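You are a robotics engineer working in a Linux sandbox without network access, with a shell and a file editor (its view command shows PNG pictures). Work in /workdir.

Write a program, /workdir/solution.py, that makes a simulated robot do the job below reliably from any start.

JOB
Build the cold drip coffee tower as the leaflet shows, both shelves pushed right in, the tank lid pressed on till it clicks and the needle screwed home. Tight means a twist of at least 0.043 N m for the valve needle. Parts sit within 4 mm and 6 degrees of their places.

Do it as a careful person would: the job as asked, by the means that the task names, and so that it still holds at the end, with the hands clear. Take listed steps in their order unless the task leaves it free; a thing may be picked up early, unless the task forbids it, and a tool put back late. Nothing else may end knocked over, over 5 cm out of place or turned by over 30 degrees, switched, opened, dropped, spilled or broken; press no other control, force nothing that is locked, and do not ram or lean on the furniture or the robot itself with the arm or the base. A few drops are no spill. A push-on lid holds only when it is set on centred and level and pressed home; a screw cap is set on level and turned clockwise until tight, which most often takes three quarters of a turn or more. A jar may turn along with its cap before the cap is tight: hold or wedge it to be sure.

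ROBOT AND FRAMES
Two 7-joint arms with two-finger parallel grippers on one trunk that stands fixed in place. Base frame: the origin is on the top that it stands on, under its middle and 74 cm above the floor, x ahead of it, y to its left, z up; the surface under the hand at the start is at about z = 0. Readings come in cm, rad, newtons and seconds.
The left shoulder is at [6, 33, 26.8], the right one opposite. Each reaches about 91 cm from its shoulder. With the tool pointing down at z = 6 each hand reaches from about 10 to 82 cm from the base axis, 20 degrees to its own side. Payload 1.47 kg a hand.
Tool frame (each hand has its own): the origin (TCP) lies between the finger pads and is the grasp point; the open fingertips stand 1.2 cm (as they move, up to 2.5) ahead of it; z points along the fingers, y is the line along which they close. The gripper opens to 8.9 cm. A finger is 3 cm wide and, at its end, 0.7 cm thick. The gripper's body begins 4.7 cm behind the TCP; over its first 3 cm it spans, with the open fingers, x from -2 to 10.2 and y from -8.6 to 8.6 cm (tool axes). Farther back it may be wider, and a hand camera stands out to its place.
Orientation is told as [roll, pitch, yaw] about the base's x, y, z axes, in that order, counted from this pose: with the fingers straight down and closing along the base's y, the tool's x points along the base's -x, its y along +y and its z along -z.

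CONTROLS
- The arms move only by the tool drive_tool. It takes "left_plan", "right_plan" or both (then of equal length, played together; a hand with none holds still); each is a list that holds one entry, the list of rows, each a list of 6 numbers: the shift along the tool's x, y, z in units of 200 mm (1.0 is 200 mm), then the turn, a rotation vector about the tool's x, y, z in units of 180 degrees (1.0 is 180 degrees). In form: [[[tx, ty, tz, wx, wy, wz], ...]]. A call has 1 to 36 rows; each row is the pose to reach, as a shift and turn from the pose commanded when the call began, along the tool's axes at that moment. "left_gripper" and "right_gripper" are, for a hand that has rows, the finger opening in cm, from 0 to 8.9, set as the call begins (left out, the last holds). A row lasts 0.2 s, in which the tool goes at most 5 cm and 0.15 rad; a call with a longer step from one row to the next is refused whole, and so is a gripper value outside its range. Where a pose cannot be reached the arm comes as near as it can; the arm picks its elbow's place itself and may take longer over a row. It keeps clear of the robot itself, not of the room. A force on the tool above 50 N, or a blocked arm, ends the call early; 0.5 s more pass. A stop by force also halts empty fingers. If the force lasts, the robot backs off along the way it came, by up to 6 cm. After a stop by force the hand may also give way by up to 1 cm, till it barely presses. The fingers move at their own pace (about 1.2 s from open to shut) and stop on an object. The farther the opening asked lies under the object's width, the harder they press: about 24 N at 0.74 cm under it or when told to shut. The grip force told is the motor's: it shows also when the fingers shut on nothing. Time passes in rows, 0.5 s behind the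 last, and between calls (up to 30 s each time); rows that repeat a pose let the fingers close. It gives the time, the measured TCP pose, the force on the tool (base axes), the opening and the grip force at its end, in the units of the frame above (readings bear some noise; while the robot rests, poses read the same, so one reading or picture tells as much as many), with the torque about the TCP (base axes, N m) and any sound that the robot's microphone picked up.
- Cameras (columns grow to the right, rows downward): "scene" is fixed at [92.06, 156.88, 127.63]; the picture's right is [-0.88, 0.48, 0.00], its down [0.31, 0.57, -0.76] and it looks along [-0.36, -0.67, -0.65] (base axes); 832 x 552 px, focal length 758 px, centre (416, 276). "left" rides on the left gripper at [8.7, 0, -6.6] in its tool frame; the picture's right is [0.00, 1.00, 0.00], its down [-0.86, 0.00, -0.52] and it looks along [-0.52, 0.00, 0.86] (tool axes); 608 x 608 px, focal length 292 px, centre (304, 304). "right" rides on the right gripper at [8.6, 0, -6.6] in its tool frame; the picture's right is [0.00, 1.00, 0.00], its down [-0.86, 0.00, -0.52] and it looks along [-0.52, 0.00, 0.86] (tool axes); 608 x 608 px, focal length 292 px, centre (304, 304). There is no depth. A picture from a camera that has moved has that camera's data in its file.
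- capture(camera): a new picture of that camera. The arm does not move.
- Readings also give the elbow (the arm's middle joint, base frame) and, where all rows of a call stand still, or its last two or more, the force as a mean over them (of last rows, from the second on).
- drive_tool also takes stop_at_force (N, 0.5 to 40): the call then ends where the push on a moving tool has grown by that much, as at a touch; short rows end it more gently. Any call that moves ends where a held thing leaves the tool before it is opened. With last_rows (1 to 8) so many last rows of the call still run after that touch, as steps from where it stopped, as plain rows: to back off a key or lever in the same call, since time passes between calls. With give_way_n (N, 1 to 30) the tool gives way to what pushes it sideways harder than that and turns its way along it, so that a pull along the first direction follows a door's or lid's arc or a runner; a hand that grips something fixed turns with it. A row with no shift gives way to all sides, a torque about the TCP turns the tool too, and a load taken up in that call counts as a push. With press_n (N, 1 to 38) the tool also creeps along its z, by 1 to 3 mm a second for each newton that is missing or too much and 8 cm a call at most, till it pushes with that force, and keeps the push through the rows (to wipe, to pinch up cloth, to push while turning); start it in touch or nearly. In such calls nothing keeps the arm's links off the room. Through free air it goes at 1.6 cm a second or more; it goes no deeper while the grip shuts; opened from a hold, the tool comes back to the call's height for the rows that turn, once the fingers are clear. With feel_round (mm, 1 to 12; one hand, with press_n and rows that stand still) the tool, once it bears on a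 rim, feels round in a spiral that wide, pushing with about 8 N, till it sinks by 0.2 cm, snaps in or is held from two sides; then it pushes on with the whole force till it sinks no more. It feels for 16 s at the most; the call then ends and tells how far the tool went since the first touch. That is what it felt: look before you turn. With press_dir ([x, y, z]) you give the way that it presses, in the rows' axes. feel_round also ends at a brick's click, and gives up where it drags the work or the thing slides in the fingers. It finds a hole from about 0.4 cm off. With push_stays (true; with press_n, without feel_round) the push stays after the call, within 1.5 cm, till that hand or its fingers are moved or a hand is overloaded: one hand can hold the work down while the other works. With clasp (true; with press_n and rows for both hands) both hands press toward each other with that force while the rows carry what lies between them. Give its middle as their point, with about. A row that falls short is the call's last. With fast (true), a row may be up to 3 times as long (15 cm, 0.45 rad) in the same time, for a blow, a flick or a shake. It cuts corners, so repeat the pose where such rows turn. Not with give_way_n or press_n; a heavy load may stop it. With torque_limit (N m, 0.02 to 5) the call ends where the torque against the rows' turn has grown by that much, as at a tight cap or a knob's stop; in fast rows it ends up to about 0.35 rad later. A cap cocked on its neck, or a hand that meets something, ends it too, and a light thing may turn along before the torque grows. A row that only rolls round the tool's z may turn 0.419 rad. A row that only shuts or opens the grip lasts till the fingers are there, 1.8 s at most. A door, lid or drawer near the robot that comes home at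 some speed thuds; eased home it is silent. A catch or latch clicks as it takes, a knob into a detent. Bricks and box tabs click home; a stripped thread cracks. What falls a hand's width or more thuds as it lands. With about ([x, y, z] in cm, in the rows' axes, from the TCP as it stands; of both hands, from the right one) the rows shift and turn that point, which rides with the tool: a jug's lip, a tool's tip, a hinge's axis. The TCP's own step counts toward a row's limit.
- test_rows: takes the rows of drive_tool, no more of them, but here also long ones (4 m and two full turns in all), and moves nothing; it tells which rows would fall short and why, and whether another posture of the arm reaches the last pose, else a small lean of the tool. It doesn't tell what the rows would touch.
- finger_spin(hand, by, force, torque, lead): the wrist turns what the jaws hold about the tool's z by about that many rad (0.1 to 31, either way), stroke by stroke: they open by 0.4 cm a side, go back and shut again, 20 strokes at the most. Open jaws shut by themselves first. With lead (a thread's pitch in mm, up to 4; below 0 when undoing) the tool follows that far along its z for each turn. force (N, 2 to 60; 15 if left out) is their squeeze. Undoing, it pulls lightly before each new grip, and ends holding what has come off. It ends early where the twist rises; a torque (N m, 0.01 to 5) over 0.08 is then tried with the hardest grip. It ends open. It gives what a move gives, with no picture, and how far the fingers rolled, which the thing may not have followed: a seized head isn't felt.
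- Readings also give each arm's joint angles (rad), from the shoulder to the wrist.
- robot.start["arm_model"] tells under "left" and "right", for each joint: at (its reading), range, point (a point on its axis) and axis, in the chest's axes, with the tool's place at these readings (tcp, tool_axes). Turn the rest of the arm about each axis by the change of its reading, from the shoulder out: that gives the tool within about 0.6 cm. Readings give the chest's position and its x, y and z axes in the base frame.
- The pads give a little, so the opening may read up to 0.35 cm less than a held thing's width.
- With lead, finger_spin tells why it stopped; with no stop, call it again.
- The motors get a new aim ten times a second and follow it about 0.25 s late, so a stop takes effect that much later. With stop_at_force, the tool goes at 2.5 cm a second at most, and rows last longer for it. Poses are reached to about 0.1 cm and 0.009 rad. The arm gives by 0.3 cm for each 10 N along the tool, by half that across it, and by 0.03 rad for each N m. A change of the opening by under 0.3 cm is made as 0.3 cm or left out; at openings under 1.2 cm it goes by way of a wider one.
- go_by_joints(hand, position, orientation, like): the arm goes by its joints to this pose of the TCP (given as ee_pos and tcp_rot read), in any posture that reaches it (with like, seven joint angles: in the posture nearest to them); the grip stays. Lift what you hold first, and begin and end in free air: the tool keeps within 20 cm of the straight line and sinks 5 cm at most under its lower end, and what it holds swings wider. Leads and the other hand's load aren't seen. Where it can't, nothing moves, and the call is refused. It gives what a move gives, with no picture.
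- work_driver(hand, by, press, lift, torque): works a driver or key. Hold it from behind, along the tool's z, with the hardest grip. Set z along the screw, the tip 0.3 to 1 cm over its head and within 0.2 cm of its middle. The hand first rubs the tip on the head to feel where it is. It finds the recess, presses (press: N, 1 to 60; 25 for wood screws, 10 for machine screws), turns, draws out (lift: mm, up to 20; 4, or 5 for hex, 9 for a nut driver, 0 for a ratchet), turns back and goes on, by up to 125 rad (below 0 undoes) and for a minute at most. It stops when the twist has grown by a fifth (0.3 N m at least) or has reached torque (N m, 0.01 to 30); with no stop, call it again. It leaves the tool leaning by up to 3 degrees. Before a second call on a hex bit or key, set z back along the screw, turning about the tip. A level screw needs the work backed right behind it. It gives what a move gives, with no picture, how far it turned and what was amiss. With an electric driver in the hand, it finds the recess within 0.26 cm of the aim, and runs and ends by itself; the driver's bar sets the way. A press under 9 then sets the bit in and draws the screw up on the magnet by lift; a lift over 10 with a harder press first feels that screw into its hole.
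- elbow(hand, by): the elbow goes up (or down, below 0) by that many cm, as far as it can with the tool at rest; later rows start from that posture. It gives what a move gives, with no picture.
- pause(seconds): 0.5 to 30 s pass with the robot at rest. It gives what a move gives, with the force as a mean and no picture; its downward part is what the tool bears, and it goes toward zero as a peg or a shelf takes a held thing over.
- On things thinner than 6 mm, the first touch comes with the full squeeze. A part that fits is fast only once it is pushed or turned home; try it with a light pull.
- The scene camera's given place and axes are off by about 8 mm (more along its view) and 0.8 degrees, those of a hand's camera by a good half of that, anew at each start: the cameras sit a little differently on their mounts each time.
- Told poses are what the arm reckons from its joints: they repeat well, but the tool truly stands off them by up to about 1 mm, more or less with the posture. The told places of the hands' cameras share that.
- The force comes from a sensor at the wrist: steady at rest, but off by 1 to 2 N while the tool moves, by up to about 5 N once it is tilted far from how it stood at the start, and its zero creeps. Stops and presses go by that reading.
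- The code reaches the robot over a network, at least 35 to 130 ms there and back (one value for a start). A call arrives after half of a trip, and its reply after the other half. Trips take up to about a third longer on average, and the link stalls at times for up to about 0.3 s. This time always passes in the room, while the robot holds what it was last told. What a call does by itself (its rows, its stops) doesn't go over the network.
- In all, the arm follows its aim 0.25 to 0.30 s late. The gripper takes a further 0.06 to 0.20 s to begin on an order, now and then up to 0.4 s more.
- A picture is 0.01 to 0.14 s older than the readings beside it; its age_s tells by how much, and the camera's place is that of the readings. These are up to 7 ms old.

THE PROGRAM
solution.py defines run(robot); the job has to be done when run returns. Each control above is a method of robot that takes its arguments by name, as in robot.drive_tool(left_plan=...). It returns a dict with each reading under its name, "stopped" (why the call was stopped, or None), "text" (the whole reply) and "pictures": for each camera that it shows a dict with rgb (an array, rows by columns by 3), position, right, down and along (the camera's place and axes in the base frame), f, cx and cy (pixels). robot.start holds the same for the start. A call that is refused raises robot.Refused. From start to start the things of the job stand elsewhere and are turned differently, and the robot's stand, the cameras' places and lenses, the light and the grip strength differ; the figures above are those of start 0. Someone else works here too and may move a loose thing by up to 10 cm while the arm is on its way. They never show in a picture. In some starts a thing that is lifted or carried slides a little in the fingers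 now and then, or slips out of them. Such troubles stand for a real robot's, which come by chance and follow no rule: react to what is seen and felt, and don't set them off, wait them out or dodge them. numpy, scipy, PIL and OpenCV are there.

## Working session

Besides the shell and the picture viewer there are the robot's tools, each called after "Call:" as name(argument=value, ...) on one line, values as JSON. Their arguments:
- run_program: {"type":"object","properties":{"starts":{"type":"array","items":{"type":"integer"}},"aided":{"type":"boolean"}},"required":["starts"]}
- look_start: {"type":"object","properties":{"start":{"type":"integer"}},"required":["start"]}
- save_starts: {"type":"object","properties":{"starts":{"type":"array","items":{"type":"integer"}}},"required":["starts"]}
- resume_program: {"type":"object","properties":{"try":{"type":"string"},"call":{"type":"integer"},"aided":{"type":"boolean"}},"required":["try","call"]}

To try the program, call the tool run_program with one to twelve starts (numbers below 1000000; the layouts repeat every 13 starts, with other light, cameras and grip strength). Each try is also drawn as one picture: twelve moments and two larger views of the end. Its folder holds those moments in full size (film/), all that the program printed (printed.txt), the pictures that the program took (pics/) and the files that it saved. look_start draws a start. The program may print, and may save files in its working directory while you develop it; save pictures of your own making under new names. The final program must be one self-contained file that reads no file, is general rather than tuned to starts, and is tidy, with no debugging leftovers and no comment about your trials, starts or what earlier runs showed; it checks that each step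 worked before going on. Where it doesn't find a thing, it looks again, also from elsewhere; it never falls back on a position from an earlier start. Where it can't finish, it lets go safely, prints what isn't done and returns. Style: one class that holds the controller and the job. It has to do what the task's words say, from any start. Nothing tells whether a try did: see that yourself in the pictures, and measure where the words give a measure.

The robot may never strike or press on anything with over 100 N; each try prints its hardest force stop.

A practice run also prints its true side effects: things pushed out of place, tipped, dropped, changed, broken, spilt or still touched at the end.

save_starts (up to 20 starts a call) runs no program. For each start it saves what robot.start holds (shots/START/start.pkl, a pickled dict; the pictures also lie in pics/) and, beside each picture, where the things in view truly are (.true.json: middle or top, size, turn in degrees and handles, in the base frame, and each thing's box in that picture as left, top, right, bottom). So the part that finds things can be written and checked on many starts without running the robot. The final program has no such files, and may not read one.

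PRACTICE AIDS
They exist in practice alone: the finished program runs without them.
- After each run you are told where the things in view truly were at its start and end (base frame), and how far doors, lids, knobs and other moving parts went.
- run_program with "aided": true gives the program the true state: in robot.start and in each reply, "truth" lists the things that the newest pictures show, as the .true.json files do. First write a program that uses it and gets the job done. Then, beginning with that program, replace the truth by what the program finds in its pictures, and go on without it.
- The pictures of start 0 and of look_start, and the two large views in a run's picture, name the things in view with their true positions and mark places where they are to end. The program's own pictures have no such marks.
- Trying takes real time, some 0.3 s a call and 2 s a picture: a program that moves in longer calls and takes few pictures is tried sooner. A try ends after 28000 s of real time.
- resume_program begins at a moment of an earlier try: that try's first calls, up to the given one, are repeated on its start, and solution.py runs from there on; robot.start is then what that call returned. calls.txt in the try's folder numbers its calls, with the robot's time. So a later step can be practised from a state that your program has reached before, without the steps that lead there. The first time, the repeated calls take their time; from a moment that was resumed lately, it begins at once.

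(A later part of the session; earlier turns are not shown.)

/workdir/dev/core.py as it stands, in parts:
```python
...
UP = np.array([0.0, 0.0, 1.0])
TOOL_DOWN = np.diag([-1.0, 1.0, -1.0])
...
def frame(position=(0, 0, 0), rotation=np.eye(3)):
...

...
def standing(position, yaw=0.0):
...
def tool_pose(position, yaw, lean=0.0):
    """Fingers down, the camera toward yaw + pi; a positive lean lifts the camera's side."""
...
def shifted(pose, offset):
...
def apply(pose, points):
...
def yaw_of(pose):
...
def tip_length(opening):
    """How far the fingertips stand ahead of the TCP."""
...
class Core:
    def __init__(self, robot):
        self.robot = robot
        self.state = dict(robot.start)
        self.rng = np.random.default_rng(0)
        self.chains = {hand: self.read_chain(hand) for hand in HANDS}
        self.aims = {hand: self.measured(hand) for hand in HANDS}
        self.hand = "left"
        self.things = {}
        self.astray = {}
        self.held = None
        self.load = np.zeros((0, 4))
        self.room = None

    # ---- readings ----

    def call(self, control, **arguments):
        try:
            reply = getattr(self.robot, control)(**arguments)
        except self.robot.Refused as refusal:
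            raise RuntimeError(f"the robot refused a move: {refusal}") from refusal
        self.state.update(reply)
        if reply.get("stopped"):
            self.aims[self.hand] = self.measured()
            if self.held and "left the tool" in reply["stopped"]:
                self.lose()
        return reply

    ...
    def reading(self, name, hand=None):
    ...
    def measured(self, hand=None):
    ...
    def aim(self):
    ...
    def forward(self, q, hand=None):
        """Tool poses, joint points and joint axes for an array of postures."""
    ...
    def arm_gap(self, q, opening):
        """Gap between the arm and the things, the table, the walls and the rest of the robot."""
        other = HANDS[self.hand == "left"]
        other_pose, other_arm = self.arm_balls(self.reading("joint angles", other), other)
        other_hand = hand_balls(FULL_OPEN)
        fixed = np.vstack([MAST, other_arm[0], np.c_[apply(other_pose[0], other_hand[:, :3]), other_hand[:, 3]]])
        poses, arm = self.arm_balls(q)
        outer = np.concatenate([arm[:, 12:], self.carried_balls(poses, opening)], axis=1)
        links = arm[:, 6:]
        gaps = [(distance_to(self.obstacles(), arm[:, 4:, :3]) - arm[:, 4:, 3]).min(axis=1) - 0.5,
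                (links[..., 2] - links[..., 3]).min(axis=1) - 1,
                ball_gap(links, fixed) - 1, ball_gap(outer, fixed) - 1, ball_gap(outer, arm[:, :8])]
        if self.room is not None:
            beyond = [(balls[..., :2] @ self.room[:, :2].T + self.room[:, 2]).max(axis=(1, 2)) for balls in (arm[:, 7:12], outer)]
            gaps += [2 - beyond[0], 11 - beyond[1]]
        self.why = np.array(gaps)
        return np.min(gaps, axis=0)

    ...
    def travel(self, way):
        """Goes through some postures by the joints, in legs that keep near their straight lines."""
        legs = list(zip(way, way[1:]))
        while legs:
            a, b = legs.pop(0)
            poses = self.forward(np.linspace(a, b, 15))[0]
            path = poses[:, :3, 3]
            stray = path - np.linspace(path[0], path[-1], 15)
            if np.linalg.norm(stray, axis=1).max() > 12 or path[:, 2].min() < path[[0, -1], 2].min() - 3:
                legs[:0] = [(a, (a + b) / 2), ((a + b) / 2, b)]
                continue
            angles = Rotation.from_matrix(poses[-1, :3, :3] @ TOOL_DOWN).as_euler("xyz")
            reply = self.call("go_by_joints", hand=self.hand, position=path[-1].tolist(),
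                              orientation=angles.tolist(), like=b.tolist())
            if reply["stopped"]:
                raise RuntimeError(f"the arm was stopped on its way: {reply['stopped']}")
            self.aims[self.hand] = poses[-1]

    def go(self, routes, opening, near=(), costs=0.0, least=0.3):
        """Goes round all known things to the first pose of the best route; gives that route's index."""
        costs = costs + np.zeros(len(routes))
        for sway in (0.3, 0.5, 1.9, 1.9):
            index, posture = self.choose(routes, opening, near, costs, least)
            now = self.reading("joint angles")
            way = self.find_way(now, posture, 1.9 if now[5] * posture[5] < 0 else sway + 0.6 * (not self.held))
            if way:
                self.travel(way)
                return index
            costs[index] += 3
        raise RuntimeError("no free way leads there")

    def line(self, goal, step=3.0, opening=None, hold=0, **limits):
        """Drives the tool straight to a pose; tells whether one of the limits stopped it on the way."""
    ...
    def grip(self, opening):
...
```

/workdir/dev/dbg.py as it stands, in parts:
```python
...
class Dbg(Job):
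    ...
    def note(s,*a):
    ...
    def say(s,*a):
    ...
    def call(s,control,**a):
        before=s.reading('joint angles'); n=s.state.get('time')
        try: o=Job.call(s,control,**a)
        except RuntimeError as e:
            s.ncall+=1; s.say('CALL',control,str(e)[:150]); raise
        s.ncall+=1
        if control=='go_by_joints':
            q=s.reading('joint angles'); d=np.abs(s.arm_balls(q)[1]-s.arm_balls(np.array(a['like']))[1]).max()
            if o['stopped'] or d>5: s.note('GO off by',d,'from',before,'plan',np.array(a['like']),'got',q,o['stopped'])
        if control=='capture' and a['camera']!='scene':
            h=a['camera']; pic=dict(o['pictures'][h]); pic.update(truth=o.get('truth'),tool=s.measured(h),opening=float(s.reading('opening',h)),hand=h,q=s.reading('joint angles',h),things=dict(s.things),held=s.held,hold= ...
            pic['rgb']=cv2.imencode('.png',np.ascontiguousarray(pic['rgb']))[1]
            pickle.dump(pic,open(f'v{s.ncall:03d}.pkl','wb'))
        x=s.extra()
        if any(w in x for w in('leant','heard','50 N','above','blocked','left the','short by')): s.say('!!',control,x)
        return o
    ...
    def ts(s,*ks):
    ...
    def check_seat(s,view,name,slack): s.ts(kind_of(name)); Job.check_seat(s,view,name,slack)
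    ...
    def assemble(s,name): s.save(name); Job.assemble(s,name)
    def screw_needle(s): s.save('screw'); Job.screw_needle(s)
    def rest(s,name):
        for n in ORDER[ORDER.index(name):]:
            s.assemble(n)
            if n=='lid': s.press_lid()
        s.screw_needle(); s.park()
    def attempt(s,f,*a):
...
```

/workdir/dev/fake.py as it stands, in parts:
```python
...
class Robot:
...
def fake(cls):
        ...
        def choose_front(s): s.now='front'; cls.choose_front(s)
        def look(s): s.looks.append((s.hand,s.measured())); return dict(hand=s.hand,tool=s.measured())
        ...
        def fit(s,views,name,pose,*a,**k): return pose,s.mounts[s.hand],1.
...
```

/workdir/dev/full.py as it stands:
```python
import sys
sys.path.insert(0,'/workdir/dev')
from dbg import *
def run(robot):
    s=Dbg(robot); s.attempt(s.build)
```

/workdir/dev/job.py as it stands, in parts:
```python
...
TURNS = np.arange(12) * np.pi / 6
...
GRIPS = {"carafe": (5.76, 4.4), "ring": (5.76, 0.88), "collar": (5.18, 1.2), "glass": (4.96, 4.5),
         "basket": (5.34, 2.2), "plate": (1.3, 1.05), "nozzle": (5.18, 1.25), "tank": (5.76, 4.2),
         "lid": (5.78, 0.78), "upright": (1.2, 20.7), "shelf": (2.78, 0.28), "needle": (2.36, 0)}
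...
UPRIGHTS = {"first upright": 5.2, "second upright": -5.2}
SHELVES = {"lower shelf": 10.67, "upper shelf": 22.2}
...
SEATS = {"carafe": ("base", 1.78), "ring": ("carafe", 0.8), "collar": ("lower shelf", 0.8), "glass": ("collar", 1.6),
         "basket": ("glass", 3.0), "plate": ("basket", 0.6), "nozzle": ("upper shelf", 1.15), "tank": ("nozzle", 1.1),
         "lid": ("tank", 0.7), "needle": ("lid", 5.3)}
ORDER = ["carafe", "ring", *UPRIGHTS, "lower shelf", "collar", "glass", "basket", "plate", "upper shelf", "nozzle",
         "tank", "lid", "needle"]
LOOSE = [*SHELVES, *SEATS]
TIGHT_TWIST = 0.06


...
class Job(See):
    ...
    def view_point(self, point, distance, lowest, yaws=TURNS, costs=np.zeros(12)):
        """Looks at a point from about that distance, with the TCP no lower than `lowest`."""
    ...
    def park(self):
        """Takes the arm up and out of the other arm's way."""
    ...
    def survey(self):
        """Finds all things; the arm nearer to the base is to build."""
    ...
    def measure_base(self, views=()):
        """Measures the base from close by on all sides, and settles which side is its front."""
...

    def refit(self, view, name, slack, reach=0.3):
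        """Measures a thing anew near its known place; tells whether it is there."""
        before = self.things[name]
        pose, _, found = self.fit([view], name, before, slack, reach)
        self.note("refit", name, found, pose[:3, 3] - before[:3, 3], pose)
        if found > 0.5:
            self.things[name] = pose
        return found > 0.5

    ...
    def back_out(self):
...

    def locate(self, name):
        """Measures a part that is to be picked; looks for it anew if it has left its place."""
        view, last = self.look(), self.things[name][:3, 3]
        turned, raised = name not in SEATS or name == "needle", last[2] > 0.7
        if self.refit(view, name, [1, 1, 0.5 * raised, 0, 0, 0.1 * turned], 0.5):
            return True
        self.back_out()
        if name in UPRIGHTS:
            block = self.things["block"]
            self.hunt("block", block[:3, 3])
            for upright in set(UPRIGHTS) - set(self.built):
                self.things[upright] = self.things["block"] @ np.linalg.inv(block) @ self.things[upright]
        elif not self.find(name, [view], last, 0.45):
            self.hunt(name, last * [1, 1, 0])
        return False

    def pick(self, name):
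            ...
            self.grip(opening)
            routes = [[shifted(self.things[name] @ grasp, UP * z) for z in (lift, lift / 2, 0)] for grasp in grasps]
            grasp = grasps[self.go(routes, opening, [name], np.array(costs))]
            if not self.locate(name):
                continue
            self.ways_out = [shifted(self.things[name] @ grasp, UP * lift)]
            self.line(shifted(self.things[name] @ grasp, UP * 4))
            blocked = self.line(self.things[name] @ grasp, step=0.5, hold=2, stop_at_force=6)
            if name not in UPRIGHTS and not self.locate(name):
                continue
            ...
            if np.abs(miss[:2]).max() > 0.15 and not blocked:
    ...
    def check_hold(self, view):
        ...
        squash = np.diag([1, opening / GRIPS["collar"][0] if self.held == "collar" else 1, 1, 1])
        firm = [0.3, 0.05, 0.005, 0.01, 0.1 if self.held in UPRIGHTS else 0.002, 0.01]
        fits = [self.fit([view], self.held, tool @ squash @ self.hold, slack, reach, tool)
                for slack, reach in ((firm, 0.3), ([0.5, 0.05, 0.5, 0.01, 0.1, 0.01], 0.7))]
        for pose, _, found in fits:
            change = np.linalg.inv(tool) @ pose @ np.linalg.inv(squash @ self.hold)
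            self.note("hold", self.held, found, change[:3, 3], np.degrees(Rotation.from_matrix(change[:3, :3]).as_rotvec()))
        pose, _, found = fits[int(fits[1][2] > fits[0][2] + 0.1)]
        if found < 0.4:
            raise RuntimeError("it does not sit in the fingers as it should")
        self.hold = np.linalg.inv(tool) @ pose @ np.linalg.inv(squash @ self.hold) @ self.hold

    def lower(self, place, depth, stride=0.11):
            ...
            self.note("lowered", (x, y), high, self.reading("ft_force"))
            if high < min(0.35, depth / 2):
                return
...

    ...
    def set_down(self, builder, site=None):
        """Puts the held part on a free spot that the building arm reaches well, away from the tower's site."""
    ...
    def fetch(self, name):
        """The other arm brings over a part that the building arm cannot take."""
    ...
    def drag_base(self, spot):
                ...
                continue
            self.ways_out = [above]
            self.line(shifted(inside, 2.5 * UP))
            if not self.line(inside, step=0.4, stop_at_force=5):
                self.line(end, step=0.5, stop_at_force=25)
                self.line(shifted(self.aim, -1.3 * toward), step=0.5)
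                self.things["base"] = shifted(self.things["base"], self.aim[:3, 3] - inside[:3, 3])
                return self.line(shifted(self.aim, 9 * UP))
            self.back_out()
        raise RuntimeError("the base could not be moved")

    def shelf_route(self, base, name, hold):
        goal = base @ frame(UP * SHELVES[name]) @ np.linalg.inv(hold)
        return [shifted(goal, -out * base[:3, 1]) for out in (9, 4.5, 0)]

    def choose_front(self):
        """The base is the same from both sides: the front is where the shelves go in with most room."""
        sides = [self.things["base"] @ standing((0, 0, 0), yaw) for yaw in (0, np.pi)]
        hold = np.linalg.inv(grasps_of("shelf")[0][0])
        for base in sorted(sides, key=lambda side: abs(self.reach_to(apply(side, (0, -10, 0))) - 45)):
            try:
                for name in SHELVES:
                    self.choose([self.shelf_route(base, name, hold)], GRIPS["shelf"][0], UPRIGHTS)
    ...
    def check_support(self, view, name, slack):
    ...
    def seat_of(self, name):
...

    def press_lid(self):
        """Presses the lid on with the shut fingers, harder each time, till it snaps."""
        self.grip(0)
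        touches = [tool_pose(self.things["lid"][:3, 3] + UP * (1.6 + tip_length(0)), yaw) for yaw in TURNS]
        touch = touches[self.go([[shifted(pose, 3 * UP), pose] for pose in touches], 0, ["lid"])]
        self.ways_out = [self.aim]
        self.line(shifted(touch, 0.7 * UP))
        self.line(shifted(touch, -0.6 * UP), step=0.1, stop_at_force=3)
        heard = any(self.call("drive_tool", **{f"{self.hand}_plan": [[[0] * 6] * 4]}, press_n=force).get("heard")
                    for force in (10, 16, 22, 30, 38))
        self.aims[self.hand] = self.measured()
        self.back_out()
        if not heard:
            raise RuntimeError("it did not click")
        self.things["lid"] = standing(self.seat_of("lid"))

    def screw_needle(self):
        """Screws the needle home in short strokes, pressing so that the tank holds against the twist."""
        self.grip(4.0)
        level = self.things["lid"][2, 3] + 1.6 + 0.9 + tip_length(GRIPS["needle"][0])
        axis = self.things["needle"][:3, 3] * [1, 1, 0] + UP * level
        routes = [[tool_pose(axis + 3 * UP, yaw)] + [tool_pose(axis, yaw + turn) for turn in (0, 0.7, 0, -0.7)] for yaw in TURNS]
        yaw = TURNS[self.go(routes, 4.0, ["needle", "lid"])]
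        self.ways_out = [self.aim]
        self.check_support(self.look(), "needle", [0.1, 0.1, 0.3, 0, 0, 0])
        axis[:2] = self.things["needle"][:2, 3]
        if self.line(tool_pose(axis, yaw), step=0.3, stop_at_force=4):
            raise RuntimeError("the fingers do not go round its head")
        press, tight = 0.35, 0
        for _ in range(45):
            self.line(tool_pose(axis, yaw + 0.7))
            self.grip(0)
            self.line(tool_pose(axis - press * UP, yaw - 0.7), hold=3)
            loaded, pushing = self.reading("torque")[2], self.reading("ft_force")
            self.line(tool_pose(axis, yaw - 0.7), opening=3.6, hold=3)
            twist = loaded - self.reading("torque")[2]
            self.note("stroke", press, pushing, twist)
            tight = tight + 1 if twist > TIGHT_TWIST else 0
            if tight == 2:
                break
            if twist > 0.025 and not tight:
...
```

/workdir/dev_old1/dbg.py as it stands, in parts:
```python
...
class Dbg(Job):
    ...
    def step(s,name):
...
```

```bash
cd /workdir; grep -E "hold|stroke|TRUE|belief" runs/036_start5/log.txt | cut -c1-150
```

```text
#53    TRUE carafe [38.1, 25.3] z[5.6, 12.8] y67.0 t0
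#53 hold carafe 0.57 [ 0. -0. -0.] [0.07 0.02 0.  ]
#53 hold carafe 0.73 [ 0.1   0.02 -0.05] [-0.05 -0.38 -0.  ]
#53    belief [38.11 25.30 5.65 y-71.9 t0.3]
#64    TRUE carafe [37.0, 19.4] z[0.8, 8.0] y67.0 t0
#85    TRUE ring [38.2, 25.4] z[11.1, 12.8] y-93.0 t0
#85 hold ring 0.47 [-0.01  0.01 -0.  ] [-0.03 -0.01  0.  ]
#85 hold ring 0.58 [ 0.04  0.01 -0.07] [-0.08 -0.25  0.  ]
#85    belief [38.19 25.33 11.15 y-42.0 t0.4]
#96    TRUE ring [37.0, 19.4] z[7.3, 9.0] y-93.0 t0
#109    TRUE upright [8.2, 7.1] z[0.6, 25.1] y15.0 t0 | upright [40.6, 23.2] z[5.6, 30.1] y48.0 t0
#109 hold first upright 0.82 [ 0.02  0.01 -0.  ] [0.09 0.38 0.09]
#109 hold first upright 0.92 [0.06 0.01 0.49] [0.09 0.02 0.02]
#109    belief [40.61 23.27 5.64 y48.0 t0.3]
#119    TRUE upright [8.2, 7.1] z[0.6, 25.1] y15.0 t0 | upright [40.4, 23.3] z[0.9, 25.4] y48.0 t0
#133    TRUE upright [33.5, 15.4] z[5.5, 30.0] y48.0 t0 | upright [40.4, 23.3] z[0.9, 25.4] y48.0 t0
#133 hold second upright 0.86 [ 0.14 -0.01 -0.  ] [-0.03  0.2  -0.05]
#133 hold second upright 0.85 [ 0.14 -0.01 -0.23] [-0.02  0.31 -0.03]
#133    belief [33.56 15.45 5.52 y48.1 t0.2]
#143    TRUE upright [33.5, 15.5] z[0.9, 25.4] y48.0 t0 | upright [40.4, 23.3] z[0.9, 25.4] y48.0 t0
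#156    TRUE shelf [44.8, 12.3] z[10.6, 11.7] y48.0 t0 | shelf [25.7, -11.2] z[0.0, 1.0] y-133.0 t0
#156 hold lower shelf 0.75 [-0.02  0.   -0.  ] [-0.26  0.01  0.19]
#156 hold lower shelf 0.79 [ 0.    0.01 -0.04] [-0.31  0.21  0.15]
#156    belief [43.62 13.42 10.64 y48.1 t0.5]
#164    TRUE shelf [38.1, 18.5] z[10.6, 11.7] y48.0 t0 | shelf [25.7, -11.2] z[0.0, 1.0] y-133.0 t0
#164 hold lower shelf 0.83 [-0.02  0.01 -0.  ] [ 0.08  0.02 -0.21]
#164 hold lower shelf 0.86 [-0.01  0.01 -0.04] [ 0.07  0.29 -0.2 ]
#164    belief [36.80 19.58 10.68 y48.4 t0.2]
#167    TRUE shelf [38.1, 18.4] z[10.6, 11.6] y48.0 t0 | shelf [25.7, -11.2] z[0.0, 1.0] y-133.0 t0
#184    TRUE collar [32.9, 15.0] z[28.3, 30.2] y0.0 t0
#184 hold collar 0.51 [-0.01  0.02  0.  ] [-0.2   0.   -0.13]
#184 hold collar 0.53 [-0.15 -0.   -0.04] [-0.1   1.5  -0.13]
#184    belief [32.93 15.01 28.37 y-12.0 t0.4]
#195    TRUE collar [36.9, 19.5] z[10.8, 12.6] y-1.0 t0
#210    TRUE glass [40.9, 23.9] z[28.4, 34.5] y-12.0 t0
#210 hold glass 0.51 [0.08 0.01 0.  ] [-0.03 -0.   -0.  ]
#210 hold glass 0.53 [ 0.11  0.01 -0.05] [ 0.01 -0.45 -0.  ]
#210    belief [40.88 23.97 28.43 y-42.1 t0.1]
#221    TRUE glass [36.9, 19.5] z[11.0, 17.1] y-12.0 t0
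#278    TRUE basket [40.9, 24.0] z[28.3, 32.3] y-16.0 t0
#278 hold basket 0.47 [0.01 0.01 0.  ] [0.05 0.01 0.  ]
#278 hold basket 0.63 [-0.08  0.01  0.07] [-0.01 -1.51  0.  ]
#278    belief [41.01 24.16 28.24 y17.8 t1.5]
#290    TRUE basket [36.9, 19.5] z[14.1, 18.1] y-16.0 t0
#302    TRUE plate [40.8, 23.9] z[28.4, 30.7] y-78.0 t0
#302 hold plate 0.62 [-0.02  0.01  0.  ] [-0.07  0.    0.  ]
#302 hold plate 0.49 [0.06 0.01 0.16] [-0.06 -0.51  0.  ]
#302    belief [40.87 24.00 28.42 y-11.8 t0.1]
#313    TRUE plate [36.9, 19.5] z[17.5, 19.8] y-78.0 t0
#326    TRUE shelf [38.1, 18.4] z[10.6, 11.6] y48.0 t0 | shelf [44.9, 12.3] z[22.1, 23.2] y48.0 t0
#326 hold upper shelf 0.78 [-0.04  0.   -0.  ] [ 0.02 -0.06  0.01]
#326 hold upper shelf 0.88 [ 0.01  0.01 -0.04] [-0.07 -0.06 -0.11]
#326    belief [43.61 13.43 22.15 y48.1 t0.1]
#334    TRUE shelf [38.1, 18.4] z[10.6, 11.6] y48.0 t0 | shelf [38.0, 18.4] z[22.3, 23.3] y48.0 t0
#334 hold upper shelf 0.89 [ 0.01  0.   -0.  ] [-0.13 -0.02 -0.12]
#334 hold upper shelf 0.89 [ 0.05  0.   -0.05] [-0.04  0.22 -0.2 ]
#334    belief [36.76 19.52 22.26 y48.1 t0.3]
#337    TRUE shelf [38.1, 18.4] z[10.6, 11.6] y48.0 t0 | shelf [38.1, 18.4] z[22.2, 23.2] y48.0 t0
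#353    TRUE nozzle [40.8, 23.9] z[28.4, 30.7] y122.0 t0
#353 hold nozzle 0.49 [-0.03  0.02  0.  ] [-0.1   0.01 -0.  ]
#353 hold nozzle 0.66 [-0.07  0.01 -0.  ] [-0.08  1.34  0.  ]
#353    belief [40.77 23.91 28.42 y168.3 t1.3]
#364    TRUE nozzle [36.9, 19.4] z[22.1, 24.4] y122.0 t0
#376    TRUE tank [40.8, 23.8] z[28.4, 35.5] y179.0 t0
#376 hold tank 0.66 [-0.01 -0.   -0.  ] [-0.01 -0.    0.  ]
#376 hold tank 0.64 [ 0.07  0.01 -0.03] [ 0.03 -0.72 -0.  ]
#376    belief [40.82 23.89 28.38 y-41.8 t0.2]
#387    TRUE tank [36.9, 19.3] z[23.3, 30.4] y179.0 t0
#398    TRUE lid [40.9, 23.9] z[33.4, 35.0] y65.0 t0
#398 hold lid 0.68 [-0.03  0.01  0.  ] [-0.04  0.02 -0.  ]
#398 hold lid 0.70 [-0.07  0.01  0.07] [-0.03 -0.42  0.  ]
#398    belief [40.87 23.90 33.41 y-12.0 t0.2]
#409    TRUE lid [36.8, 19.3] z[29.9, 31.5] y65.0 t0
#438    TRUE needle [36.9, 19.3] z[34.1, 42.6] y99.0 t0
#438 hold needle 0.70 [0.23 0.01 0.  ] [-0.07  0.    0.14]
#438 hold needle 0.75 [0.12 0.01 0.09] [-0.08  1.14  0.16]
#438    belief [36.90 19.37 34.07 y47.9 t0.2]
#441    TRUE needle [36.8, 19.2] z[34.4, 42.9] y98.0 t0
#441 hold needle 0.64 [-0. -0.  0.] [-0.01  0.    0.06]
#441 hold needle 0.73 [-0.07 -0.    0.06] [-0.01  1.52  0.04]
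#441    belief [36.83 19.27 34.33 y47.4 t0.1]
#453    TRUE needle [36.9, 19.3] z[25.0, 33.5] y103.0 t0
#462 stroke 0.35 [-1.2  0.9  6.8] 0.00
#466 stroke 0.35 [-0.8  1.3  6.8] 0.01
#470 stroke 0.35 [-0.6  1.2  6.9] 0.00
#474 stroke 0.35 [-0.8  0.9  6.8] 0.01
#478 stroke 0.35 [-1.   0.6  6.9] 0.01
#482 stroke 0.35 [-0.6  1.1  6.9] 0.01
#486 stroke 0.35 [-0.5  1.1  6.9] 0.00
#490 stroke 0.35 [-0.8  1.   6.8] 0.00
#494 stroke 0.35 [-0.9  1.1  6.8] 0.00
#498 stroke 0.35 [-0.8  0.9  7.1] 0.01
#502 stroke 0.35 [-0.5  1.1  6.7] 0.01
#506 stroke 0.35 [-0.4  1.2  6.9] 0.01
#510 stroke 0.35 [0.4 0.5 6.4] 0.00
#514 stroke 0.35 [-0.7  0.9  6.8] 0.01
#518 stroke 0.35 [-0.8  1.1  6.8] 0.00
#522 stroke 0.35 [-0.7  1.   6.6] 0.01
#526 stroke 0.35 [-1.   1.1  6.9] 0.01
#530 stroke 0.35 [-0.8  1.   6.7] 0.00
#534 stroke 0.35 [-1.   1.3  6.9] 0.02
#538 stroke 0.35 [0.8 0.3 6.2] 0.02
#542 stroke 0.35 [-0.8  1.1  7. ] 0.00
#546 stroke 0.35 [-0.5  0.6  6.8] 0.01
#550 stroke 0.35 [0.3 0.  6.2] 0.01
#554 stroke 0.35 [-0.7  0.8  7.1] -0.01
#558 stroke 0.35 [-0.8  1.2  6.9] 0.02
#562 stroke 0.35 [-0.8  1.7  7.2] 0.01
#566 stroke 0.35 [-0.7  0.9  6.8] 0.02
#570 stroke 0.35 [0.8 0.6 7.7] 0.03
#574 stroke 0.50 [0.6 0.  9.3] 0.05
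#578 stroke 0.65 [ 0.2  0.8 11. ] 0.06
#582 stroke 0.65 [ 0.   1.1 10.8] 0.06
#586 stroke 0.80 [-0.4  0.7 13.8] 0.06
#590 stroke 0.80 [-0.2  1.7 12.4] 0.06
#594 stroke 0.80 [-0.1  2.2 12.5] 0.05
#598 stroke 0.80 [-0.4  1.9 12.6] 0.08
#602 stroke 0.80 [-0.6  1.7 12.3] 0.06
#606 stroke 0.80 [-0.6  1.1 12.6] 0.05
#610 stroke 0.80 [-0.8  1.6 13.8] 0.06
#614 stroke 0.80 [-0.2  1.2 12.3] 0.06
#618 stroke 0.80 [ 0.   1.2 12.5] 0.07
#622 stroke 0.80 [-0.1  1.1 12.3] 0.07
#624    TRUE needle [37.1, 19.2] z[24.4, 32.9] y53.0 t0
```

```bash
cd /workdir; cp -r dev dev_old2; python3 - <<'E'
import re
def sub(fn,a,b):
    s=open(fn).read(); assert s.count(a)==1,(fn,a,s.count(a)); open(fn,'w').write(s.replace(a,b))
c='dev/core.py'; j='dev/job.py'
sub(c,'''        try:
            reply = getattr(self.robot, control)(**arguments)
        except self.robot.Refused as refusal:
            raise RuntimeError(f"the robot refused a move: {refusal}") from refusal
''','''        reply = getattr(self.robot, control)(**arguments)
''')
sub(c,'''        self.room = None

''','''        self.room = None
        self.shunned = []

''')
sub(c,'''        if self.room is not None:
''','''        gaps += [20 * np.abs(q - posture).max(axis=1) - 3 for posture in self.shunned]
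        if self.room is not None:
''')
sub(c,'''        """Goes through some postures by the joints, in legs that keep near their straight lines."""''',
'''        """Goes through some postures in legs that keep near their straight lines; tells whether it could."""''')
sub(c,'''            if np.linalg.norm(stray, axis=1).max() > 12 or path[:, 2].min() < path[[0, -1], 2].min() - 3:
                legs[:0] = [(a, (a + b) / 2), ((a + b) / 2, b)]
                continue
            angles = Rotation.from_matrix(poses[-1, :3, :3] @ TOOL_DOWN).as_euler("xyz")
            reply = self.call("go_by_joints", hand=self.hand, position=path[-1].tolist(),
                              orientation=angles.tolist(), like=b.tolist())
            if reply["stopped"]:
                raise RuntimeError(f"the arm was stopped on its way: {reply['stopped']}")
            self.aims[self.hand] = poses[-1]
''','''            straight = np.linalg.norm(stray, axis=1).max() < 12 and path[:, 2].min() > path[[0, -1], 2].min() - 3
            if straight and self.take_posture(b):
                continue
            if np.abs(b - a).max() < 0.6 and straight:
                self.shunned.append(b)
                return False
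            legs[:0] = [(a, (a + b) / 2), ((a + b) / 2, b)]
        return True

    def take_posture(self, q):
        """Goes to a posture by the joints; tells whether the robot found a way."""
        pose = self.forward(q)[0][0]
        angles = Rotation.from_matrix(pose[:3, :3] @ TOOL_DOWN).as_euler("xyz")
        try:
            reply = self.call("go_by_joints", hand=self.hand, position=pose[:3, 3].tolist(),
                              orientation=angles.tolist(), like=q.tolist())
        except self.robot.Refused:
            return False
        if reply["stopped"]:
            raise RuntimeError(f"the arm was stopped on its way: {reply['stopped']}")
        self.aims[self.hand] = pose
        return True
''')
sub(c,'''        costs = costs + np.zeros(len(routes))
        for sway in (0.3, 0.5, 1.9, 1.9):''','''        costs, self.shunned = costs + np.zeros(len(routes)), []
        for sway in (0.3, 0.5, 1.9, 1.9, 1.9):''')
sub(c,'''            if way:
                self.travel(way)
                return index''','''            if way and self.travel(way):
                return index''')
sub(j,'''    def refit(self, view, name, slack, reach=0.3):''','''    def refit(self, view, name, slack, reach=0.3, least=0.35):''')
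sub(j,'''        if found > 0.5:
            self.things[name] = pose
        return found > 0.5''','''        if found > least:
            self.things[name] = pose
        return found > least''')
sub(j,'''    def locate(self, name):''','''    def locate(self, name, least=0.42):''')
sub(j,'''0.1 * turned], 0.5):''','''0.1 * turned], 0.5, least):''')
sub(j,'''if name not in UPRIGHTS and not self.locate(name):''','''if name not in UPRIGHTS and not self.locate(name, 0.27):''')
sub(j,'''        firm = [0.3, 0.05, 0.005, 0.01, 0.1 if self.held in UPRIGHTS else 0.002, 0.01]
        fits = [self.fit([view], self.held, tool @ squash @ self.hold, slack, reach, tool)
                for slack, reach in ((firm, 0.3), ([0.5, 0.05, 0.5, 0.01, 0.1, 0.01], 0.7))]
        for pose, _, found in fits:
            change = np.linalg.inv(tool) @ pose @ np.linalg.inv(squash @ self.hold)
            self.note("hold", self.held, found, change[:3, 3], np.degrees(Rotation.from_matrix(change[:3, :3]).as_rotvec()))
        pose, _, found = fits[int(fits[1][2] > fits[0][2] + 0.1)]
        if found < 0.4:
            raise RuntimeError("it does not sit in the fingers as it should")
        self.hold = np.linalg.inv(tool) @ pose @ np.linalg.inv(squash @ self.hold) @ self.hold
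''','''        expected, hanging = tool @ squash @ self.hold, self.held in UPRIGHTS

        def change_within(slack, reach):
            pose, _, found = self.fit([view], self.held, expected, slack, reach, tool)
            change = np.linalg.inv(tool) @ pose @ np.linalg.inv(expected) @ tool
            self.note("hold", self.held, found, change[:3, 3], np.degrees(Rotation.from_matrix(change[:3, :3]).as_rotvec()))
            return change, found

        firm, firm_found = change_within([0.3, 0.05, 0.005, 0.01, 0.1 if hanging else 0.002, 0.01], 0.3)
        slid, slid_found = change_within([0.5, 0.05, 0.005 if hanging else 0.5, 0.01, 0.1, 0.01], 0.7)
        plain = abs(slid[2, 3]) > 0.2 or abs(slid[0, 2]) > 0.045
        if max(firm_found, slid_found) < 0.35:
            raise RuntimeError("it does not sit in the fingers as it should")
        self.hold = (slid if slid_found > firm_found + (0.04 if plain else 0.22) else firm) @ self.hold
''')
sub(j,'''            if high < min(0.35, depth / 2):''','''            if high < (0.8 if self.held in UPRIGHTS else min(0.35, depth / 2)):''')
sub(j,'''            self.ways_out = [above]
            self.line(shifted(inside, 2.5 * UP))
            if not self.line(inside, step=0.4, stop_at_force=5):
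                self.line(end, step=0.5, stop_at_force=25)
                self.line(shifted(self.aim, -1.3 * toward), step=0.5)
                self.things["base"] = shifted(self.things["base"], self.aim[:3, 3] - inside[:3, 3])
                return self.line(shifted(self.aim, 9 * UP))
            self.back_out()
        raise RuntimeError("the base could not be moved")
''','''            self.ways_out = [above]
            self.line(shifted(inside, 2.5 * UP))
            if self.line(inside, step=0.4, hold=2, stop_at_force=5):
                self.back_out()
                continue
            way, free, rise = end[:3, 3] - inside[:3, 3], self.reading("ft_force"), 0.0
            for share in np.linspace(0, 1, int(np.linalg.norm(way) / 1.5) + 2)[1:]:
                blocked = self.line(shifted(inside, share * way + rise * UP), step=0.5, stop_at_force=22)
                drag = self.reading("ft_force") - free
                self.note("drag", share, rise, drag)
                if blocked or np.linalg.norm(drag) > 25:
                    break
                rise = np.clip(rise + 0.02 * drag[2], 0, 0.6)
            self.line(shifted(self.aim, -1.5 * toward), step=0.5)
            self.things["base"] = shifted(self.things["base"], (self.aim[:3, 3] - inside[:3, 3]) * [1, 1, 0])
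            self.ways_out = []
            self.line(shifted(self.aim, 9 * UP))
            self.locate("base")
            return
        raise RuntimeError("the base could not be moved")
''')
s=open(j).read()
i=s.index('    def press_lid(self):')
s=s[:i]+'''    def press_lid(self):
        """Presses the lid on with the shut fingers, harder each time, till it clicks."""
        self.grip(0)
        touches = [tool_pose(self.things["lid"][:3, 3] + UP * (1.6 + tip_length(0)), yaw) for yaw in TURNS]
        touch = touches[self.go([[shifted(pose, 3 * UP), pose] for pose in touches], 0, ["lid"])]
        self.ways_out = [self.aim]
        self.line(shifted(touch, 0.7 * UP))
        self.line(shifted(touch, -0.6 * UP), step=0.1, stop_at_force=3)
        for force in (10, 16, 22, 30, 38):
            heard = str(self.call("drive_tool", **{f"{self.hand}_plan": [[[0] * 6] * 4]}, press_n=force).get("heard"))
            clicked = "snap" in heard or "click" in heard
            if clicked:
                break
        self.aims[self.hand] = self.measured()
        self.back_out()
        if not clicked:
            raise RuntimeError("it did not click")
        self.things["lid"] = standing(self.seat_of("lid"))

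    def screw_needle(self):
        """Screws the needle home in short strokes, pressing so that the tank holds against the twist."""
        self.grip(4.0)
        level = self.things["lid"][2, 3] + 1.6 + 0.9 + tip_length(GRIPS["needle"][0])
        axis = self.things["needle"][:3, 3] * [1, 1, 0] + UP * level
        routes = [[tool_pose(axis + 3 * UP, yaw)] + [tool_pose(axis, yaw + turn) for turn in (0, 0.7, 0, -0.7)] for yaw in TURNS]
        yaw = TURNS[self.go(routes, 4.0, ["needle", "lid"])]
        self.ways_out = [self.aim]
        self.check_support(self.look(), "needle", [0.1, 0.1, 0.3, 0, 0, 0])
        axis[:2] = self.things["needle"][:2, 3]
        if self.line(tool_pose(axis, yaw), step=0.3, stop_at_force=4):
            raise RuntimeError("the fingers do not go round its head")
        press, aside, inward, twists = 0.35, np.zeros(3), self.things["base"][:3, 1], []
        while len(twists) < 42 and sum(twists[-3:]) < 3 * TIGHT_TWIST:
            self.line(tool_pose(axis, yaw + 0.7))
            if abs(self.grip(0) - GRIPS["needle"][0]) > 0.45:
                self.grip(3.6)
                raise RuntimeError("its head is not between the fingers")
            self.line(tool_pose(axis + aside - press * UP, yaw - 0.7), hold=3)
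            push, twist = self.reading("ft_force"), self.reading("torque")[2]
            self.line(tool_pose(axis + aside, yaw - 0.7), opening=3.6, hold=3)
            push, twist = push - self.reading("ft_force"), twist - self.reading("torque")[2]
            self.note("stroke", press, aside @ self.things["base"][:3, :3], push @ self.things["base"][:3, :3], twist)
            twists.append(twist)
            # The hand is kept bearing lightly inward, so that the strokes do not work the shelf out.
            aside = np.clip(aside + 0.04 * (push + 0.4 * inward) * [1, 1, 0], -0.25, 0.25)
            if 0.025 < twist < TIGHT_TWIST + 0.01:
                press = min(press + 0.2, 0.95)
        self.back_out()
        self.things["needle"][2, 3] = self.things["lid"][2, 3] + 1.6 - 7.0
        self.check_seat(self.look(), "needle", [0.1, 0.1, 0.3, 0, 0, 0])
        if np.convolve(twists, np.ones(3) / 3).max() < LEAST_TWIST:
            raise RuntimeError("it did not come tight")

    def shelf_is_in(self, name):
        """Looks from the front at whether a shelf is right in."""
        base = self.things["base"]
        aside = np.array([0, -0.4, 0.4, -0.8, 0.8])
        views = self.view_point(apply(base, (0, -3, SHELVES[name])), 20, SHELVES[name] + 3,
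                                yaw_of(base) + np.pi / 2 + aside, 3 * np.abs(aside))
        if not views or not self.refit(views[0], name, [0.2, 0.4, 0.02, 0, 0, 0.05]):
            return False
        place = np.linalg.inv(base) @ self.things[name]
        self.note("shelf", name, place)
        return place[1, 3] - 5.2 * abs(yaw_of(place)) > -0.22

    def push_shelves(self):
        """Pushes a shelf that has worked loose back in, by the end of its tab."""
        base = self.things["base"]
        inward = base[:3, 1]
        for name, level in SHELVES.items():
            if self.shelf_is_in(name):
                continue
            self.grip(0)
            touches = [base @ tool_pose((0, -6.2, level + 0.5), side * np.pi / 2, -side * lean)
                       @ frame((1.5 * side, 0, -tip_length(0))) for side in (1, -1) for lean in (0.35, 0.6, 0.85)]
            touch = touches[self.go([[shifted(pose, -3 * inward), pose] for pose in touches], 0, [name])]
            self.ways_out = [self.aim]
            self.line(shifted(touch, 0.4 * inward), step=0.12, stop_at_force=3)
            self.back_out()
            if not self.shelf_is_in(name):
                raise RuntimeError(f"the {name} is not right in")

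    def assemble(self, name):
        """Takes a part to its place; after a mishap it looks again, takes a new grip or seeks the part."""
        for attempt in range(6):
            try:
                if not self.held:
                    self.pick(name)
                (self.stack if name in SEATS else self.plant if name in UPRIGHTS else self.slide)(name)
                self.built.append(name)
                return
            except RuntimeError as trouble:
                print(f"{name}: {trouble}")
            try:
                self.back_out()
                if self.held and attempt % 2:
                    self.set_down(self.hand)
                elif not self.held and attempt == 1 and name in self.things:
                    self.fetch(name)
            except RuntimeError as trouble:
                print(f"{name}: {trouble}")
        raise RuntimeError(f"the {name} is not in its place")

    def persist(self, subject, step):
        """Does a step, anew after a mishap."""
        for _ in range(3):
            try:
                return step()
            except RuntimeError as trouble:
                print(f"{subject}: {trouble}")
            self.back_out()
            if self.held:
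                self.set_down(self.hand)
        raise RuntimeError(f"the work on the {subject} failed")

    def build(self):
        views = self.survey()
        for _ in range(3):
            if not self.persist("base", self.make_room):
                break
            views = []
        self.measure_base(views)
        for name in ORDER:
            self.assemble(name)
            if name == "lid":
                self.persist(name, self.press_lid)
        self.persist("needle", self.screw_needle)
        self.persist("shelves", self.push_shelves)
        self.park()
'''
s=s.replace("TIGHT_TWIST = 0.06\n","LEAST_TWIST = 0.048\nTIGHT_TWIST = 0.056\n")
open(j,'w').write(s)
d='dev/dbg.py'
sub(d,"except RuntimeError as e:\n            s.ncall+=1; s.say('CALL',control,str(e)[:150]); raise","except (RuntimeError,s.robot.Refused) as e:\n            s.ncall+=1; s.say('CALL',control,str(e)[:150]); s.note('   from',before,'to',np.array(a.get('like',0))); raise")
sub(d,"s.screw_needle(); s.park()","s.persist('needle',s.screw_needle); s.persist('shelves',s.push_shelves); s.park()")
sub(d,"    def screw_needle(s)","    def shelf_is_in(s,name):\n        r=Job.shelf_is_in(s,name); s.ts('shelf','tank','base','needle'); return r\n    def screw_needle(s)")
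E
cp dev/full.py solution.py; cat /tmp/all.sh; cat /tmp/k.py; cat dev/fake.py
```

```text
export OMP_NUM_THREADS=1 OPENBLAS_NUM_THREADS=1
python3 ${1:-/tmp/k.py} 0 1 2 3 4 5 > /tmp/k1.txt 2>&1 &  python3 ${1:-/tmp/k.py} 6 7 8 9 10 11 12 > /tmp/k2.txt 2>&1; wait; cat /tmp/k1.txt /tmp/k2.txt
import sys,os; sys.path.insert(0,'/workdir/dev'); os.environ['OMP_NUM_THREADS']='1'
from fake import *
import traceback
F=fake(Job)
for st in map(int,sys.argv[1:]):
    s=F(st); t=time.time(); s.now=''
    try:
        s.build()
        print(st,'ok',len(s.looks),'missed views',s.nov,f'{time.time()-t:.0f}s dist {s.robot.dist:.0f}',*s.odd,flush=True)
    except RuntimeError as e: print(st,'FAILED',s.now,s.held,e,[f.name for f in traceback.extract_tb(e.__traceback__)[2:]],flush=True)
"""Kinematic stand-in for the robot, with perfect perception."""
import pickle,time,copy,types
import job
from job import *
np.set_printoptions(precision=2,suppress=True,linewidth=200)
LAY=pickle.load(open('/workdir/dev/layouts.pkl','rb'))
LAY[2]['leaflet']=standing((8.5,65.6,0),np.radians(84))@AT_REST['leaflet']
for L in LAY.values() if isinstance(LAY,dict) else LAY: L['lower shelf']=L.pop('first shelf'); L['upper shelf']=L.pop('second shelf')
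class Robot:
    class Refused(Exception): pass
    def __init__(r,st):
        r.start=pickle.load(open(f'/workdir/shots/{st}/start.pkl','rb')); r.k=Core(r); r.log=[]; r.w={h:8.9 for h in HANDS}; r.width=None; r.dist=0
        r.q={h:np.array(r.start[h+'_joint angles']) for h in HANDS}; r.T={h:r.k.measured(h) for h in HANDS}
        for h in HANDS:
            lo,hi=np.transpose(r.start['arm_model'][h]['range']); r.k.chains[h].update(low=lo-.1,high=hi+.1)
    def reply(r,text='',stopped=None):
        o=dict(text=text,stopped=stopped,heard='snap')
        for h in HANDS:
            T=r.T[h]; o.update({h+'_ee_pos':T[:3,3].copy(),h+'_tcp_rot':Rotation.from_matrix(T[:3,:3]@TOOL_DOWN).as_euler('xyz'),h+'_joint angles':r.q[h].copy(),h+'_opening':r.w[h],h+'_ft_force':np.zeros(3),h+'_torque':np.array([0,0,.1*(r.w[h]<3)]),h+'_gripper_force':0})
        return o
    def go_by_joints(r,hand,position,orientation,like):
        r.dist+=np.abs(like-r.q[hand]).max(); r.log+=[(hand,q) for q in np.linspace(r.q[hand],like,8)]
        r.q[hand]=np.array(like); r.T[hand]=frame(position,Rotation.from_euler('xyz',orientation).as_matrix()@TOOL_DOWN); return r.reply()
    def drive_tool(r,**a):
        for h in HANDS:
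            if h+'_plan' not in a: continue
            T0=r.T[h]; r.k.hand=h
            if h+'_gripper' in a: r.w[h]=max(a[h+'_gripper'],r.width or 0) if a[h+'_gripper']<r.w[h] else a[h+'_gripper']
            for row in np.array(a[h+'_plan'][0]):
                G=T0@frame(row[:3]*20,Rotation.from_rotvec(row[3:]*np.pi).as_matrix())
                q,ok=r.k.inverse(G[None],r.q[h][None],6)
                if not ok[0] or np.abs(q[0]-r.q[h]).max()>1.5: return r.reply('short by')
                r.q[h]=q[0]; r.T[h]=G; r.log.append((h,q[0]))
        return r.reply()
def fake(cls):
    class Fake(cls):
        def __init__(s,st,true=None):
            cls.__init__(s,Robot(st)); s.true=copy.deepcopy(true or LAY[st%13]); s.looks=[]
        def grip(s,w):
            s.robot.width=None if w>s.robot.w[s.hand] else job.GRIPS[kind_of(s.now)][0] if w==0 and s.picking else None
            return cls.grip(s,w)
        picking=False
        def pick(s,name,*a,**k):
            s.now=name; s.picking=True
            try: return cls.pick(s,name,*a,**k)
            finally: s.picking=False
        def drag_base(s,spot): s.now='drag'; print('   drag',s.things['base'][:2,3],spot[:2],s.reach_to(spot).round()); cls.drag_base(s,spot); s.true['base']=s.things['base']
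        def set_down(s,*b): print('   set down',s.held,s.hand); cls.set_down(s,*b)
        def travel(s,way):
            if way[0][5]*way[-1][5]<0: s.odd=s.odd+[s.now.replace(' ','')[:7]+'*'*bool(s.held)+'+-'[int(way[-1][5]<0)]]
            cls.travel(s,way)
        odd=[]
        def view_point(s,*a):
            n,s.now=s.now,''; v=cls.view_point(s,*a); s.now=n; s.nov+=not v; return v
        nov=0
        def choose(s,routes,opening,near=(),costs=0.,least=.3):
            try: return cls.choose(s,routes,opening,near,costs,least)
            except RuntimeError:
                if s.now!='':
                    R=np.array(routes); g=s.hand_gap(R.reshape(-1,4,4),opening,near).reshape(R.shape[:2]); i=g.min(1).argmax()
                    sh=s.chains[s.hand]['points'][0]; out=[]
                    for P in R[i]:
                        q,c=s.postures(np.tile(P,(200,1,1,1)),s.guesses(np.tile(P,(200,1,1))),opening); out.append(f"r{np.linalg.norm(P[:2,3]-sh[:2]):.0f}z{P[2,3]:.0f}:{c.min():.1f}({(c<50).sum()})")
                    print('   FAIL',s.now,s.held,'handgap',g[i],*out)
                raise
        def choose_front(s): s.now='front'; cls.choose_front(s)
        def look(s): s.looks.append((s.hand,s.measured())); return dict(hand=s.hand,tool=s.measured())
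        def search(s,views,name,near=None,**k): return (s.true[name],1.) if name in s.true else (s.things[name],1.)
        def fit(s,views,name,pose,*a,**k): return pose,s.mounts[s.hand],1.
    return Fake
```

```bash
cd /workdir; python3 - <<'E'
s=open('dev/fake.py').read()
s=s.replace("            cls.travel(s,way)","            return cls.travel(s,way)")
s=s.replace("        def choose_front(s)","        def screw_needle(s): s.now='needle'; s.picking=True; cls.screw_needle(s); s.picking=False\n        seen=()\n        def shelf_is_in(s,name): s.now='push'; cls.shelf_is_in(s,name); r=name in s.seen; s.seen=s.seen+(name,); return r\n        def choose_front(s)")
open('dev/fake.py','w').write(s)
E
time bash /tmp/all.sh
```

```text
   set down carafe left
   drag [20.  25.8] [35.  27.3] 30.0
0 ok 77 missed views 2 63s dist 81 lowersh- collar+
   drag [24.9 31.5] [36.9 30. ] 31.0
1 ok 75 missed views 2 69s dist 100
2 ok 73 missed views 2 58s dist 94 basket- plate+
   set down plate left
   drag [24.1 24.6] [39.1 29.1] 33.0
3 ok 77 missed views 2 67s dist 91 needle- needle+
upper shelf: it needs another grip
upper shelf: it needs another grip
   set down upper shelf left
4 ok 75 missed views 2 50s dist 70
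5 ok 73 missed views 2 54s dist 77 collar- glass+
   drag [ 22.2 -23.7] [ 28.2 -14.7] 29.0
upper shelf: it needs another grip
upper shelf: it needs another grip
   set down upper shelf right
6 ok 77 missed views 2 148s dist 114 lowersh- glass+ plate- uppersh+
7 ok 73 missed views 2 65s dist 87 needle- needle+
8 ok 73 missed views 2 44s dist 81
9 ok 73 missed views 2 84s dist 110 - + ring- firstup+ lowersh- collar+ basket- plate+
   drag [30.2 25.6] [31.7 21.1] 28.0
10 ok 75 missed views 2 45s dist 88
11 ok 73 missed views 2 51s dist 75 needle- needle+
12 ok 73 missed views 2 39s dist 70
real	7m56.769s
user	12m25.313s
sys	1m12.742s
```

```bash
cd /workdir; sed -i 's/SHELVES\[name\])), 20, SHELVES\[name\] + 3,/SHELVES[name])), 27, SHELVES[name] + 3,/' dev/job.py; grep -n "27, SHELVES" dev/job.py; export OMP_NUM_THREADS=1; (python3 /tmp/k.py 8 12 &  python3 /tmp/k.py 10 11; wait)
```

```text
563:        views = self.view_point(apply(base, (0, -3, SHELVES[name])), 27, SHELVES[name] + 3,
8 ok 75 missed views 0 48s dist 84
   drag [30.2 25.6] [31.7 21.1] 28.0
10 ok 77 missed views 0 74s dist 92
12 ok 75 missed views 0 50s dist 75
11 ok 75 missed views 0 67s dist 82 needle- needle+
```

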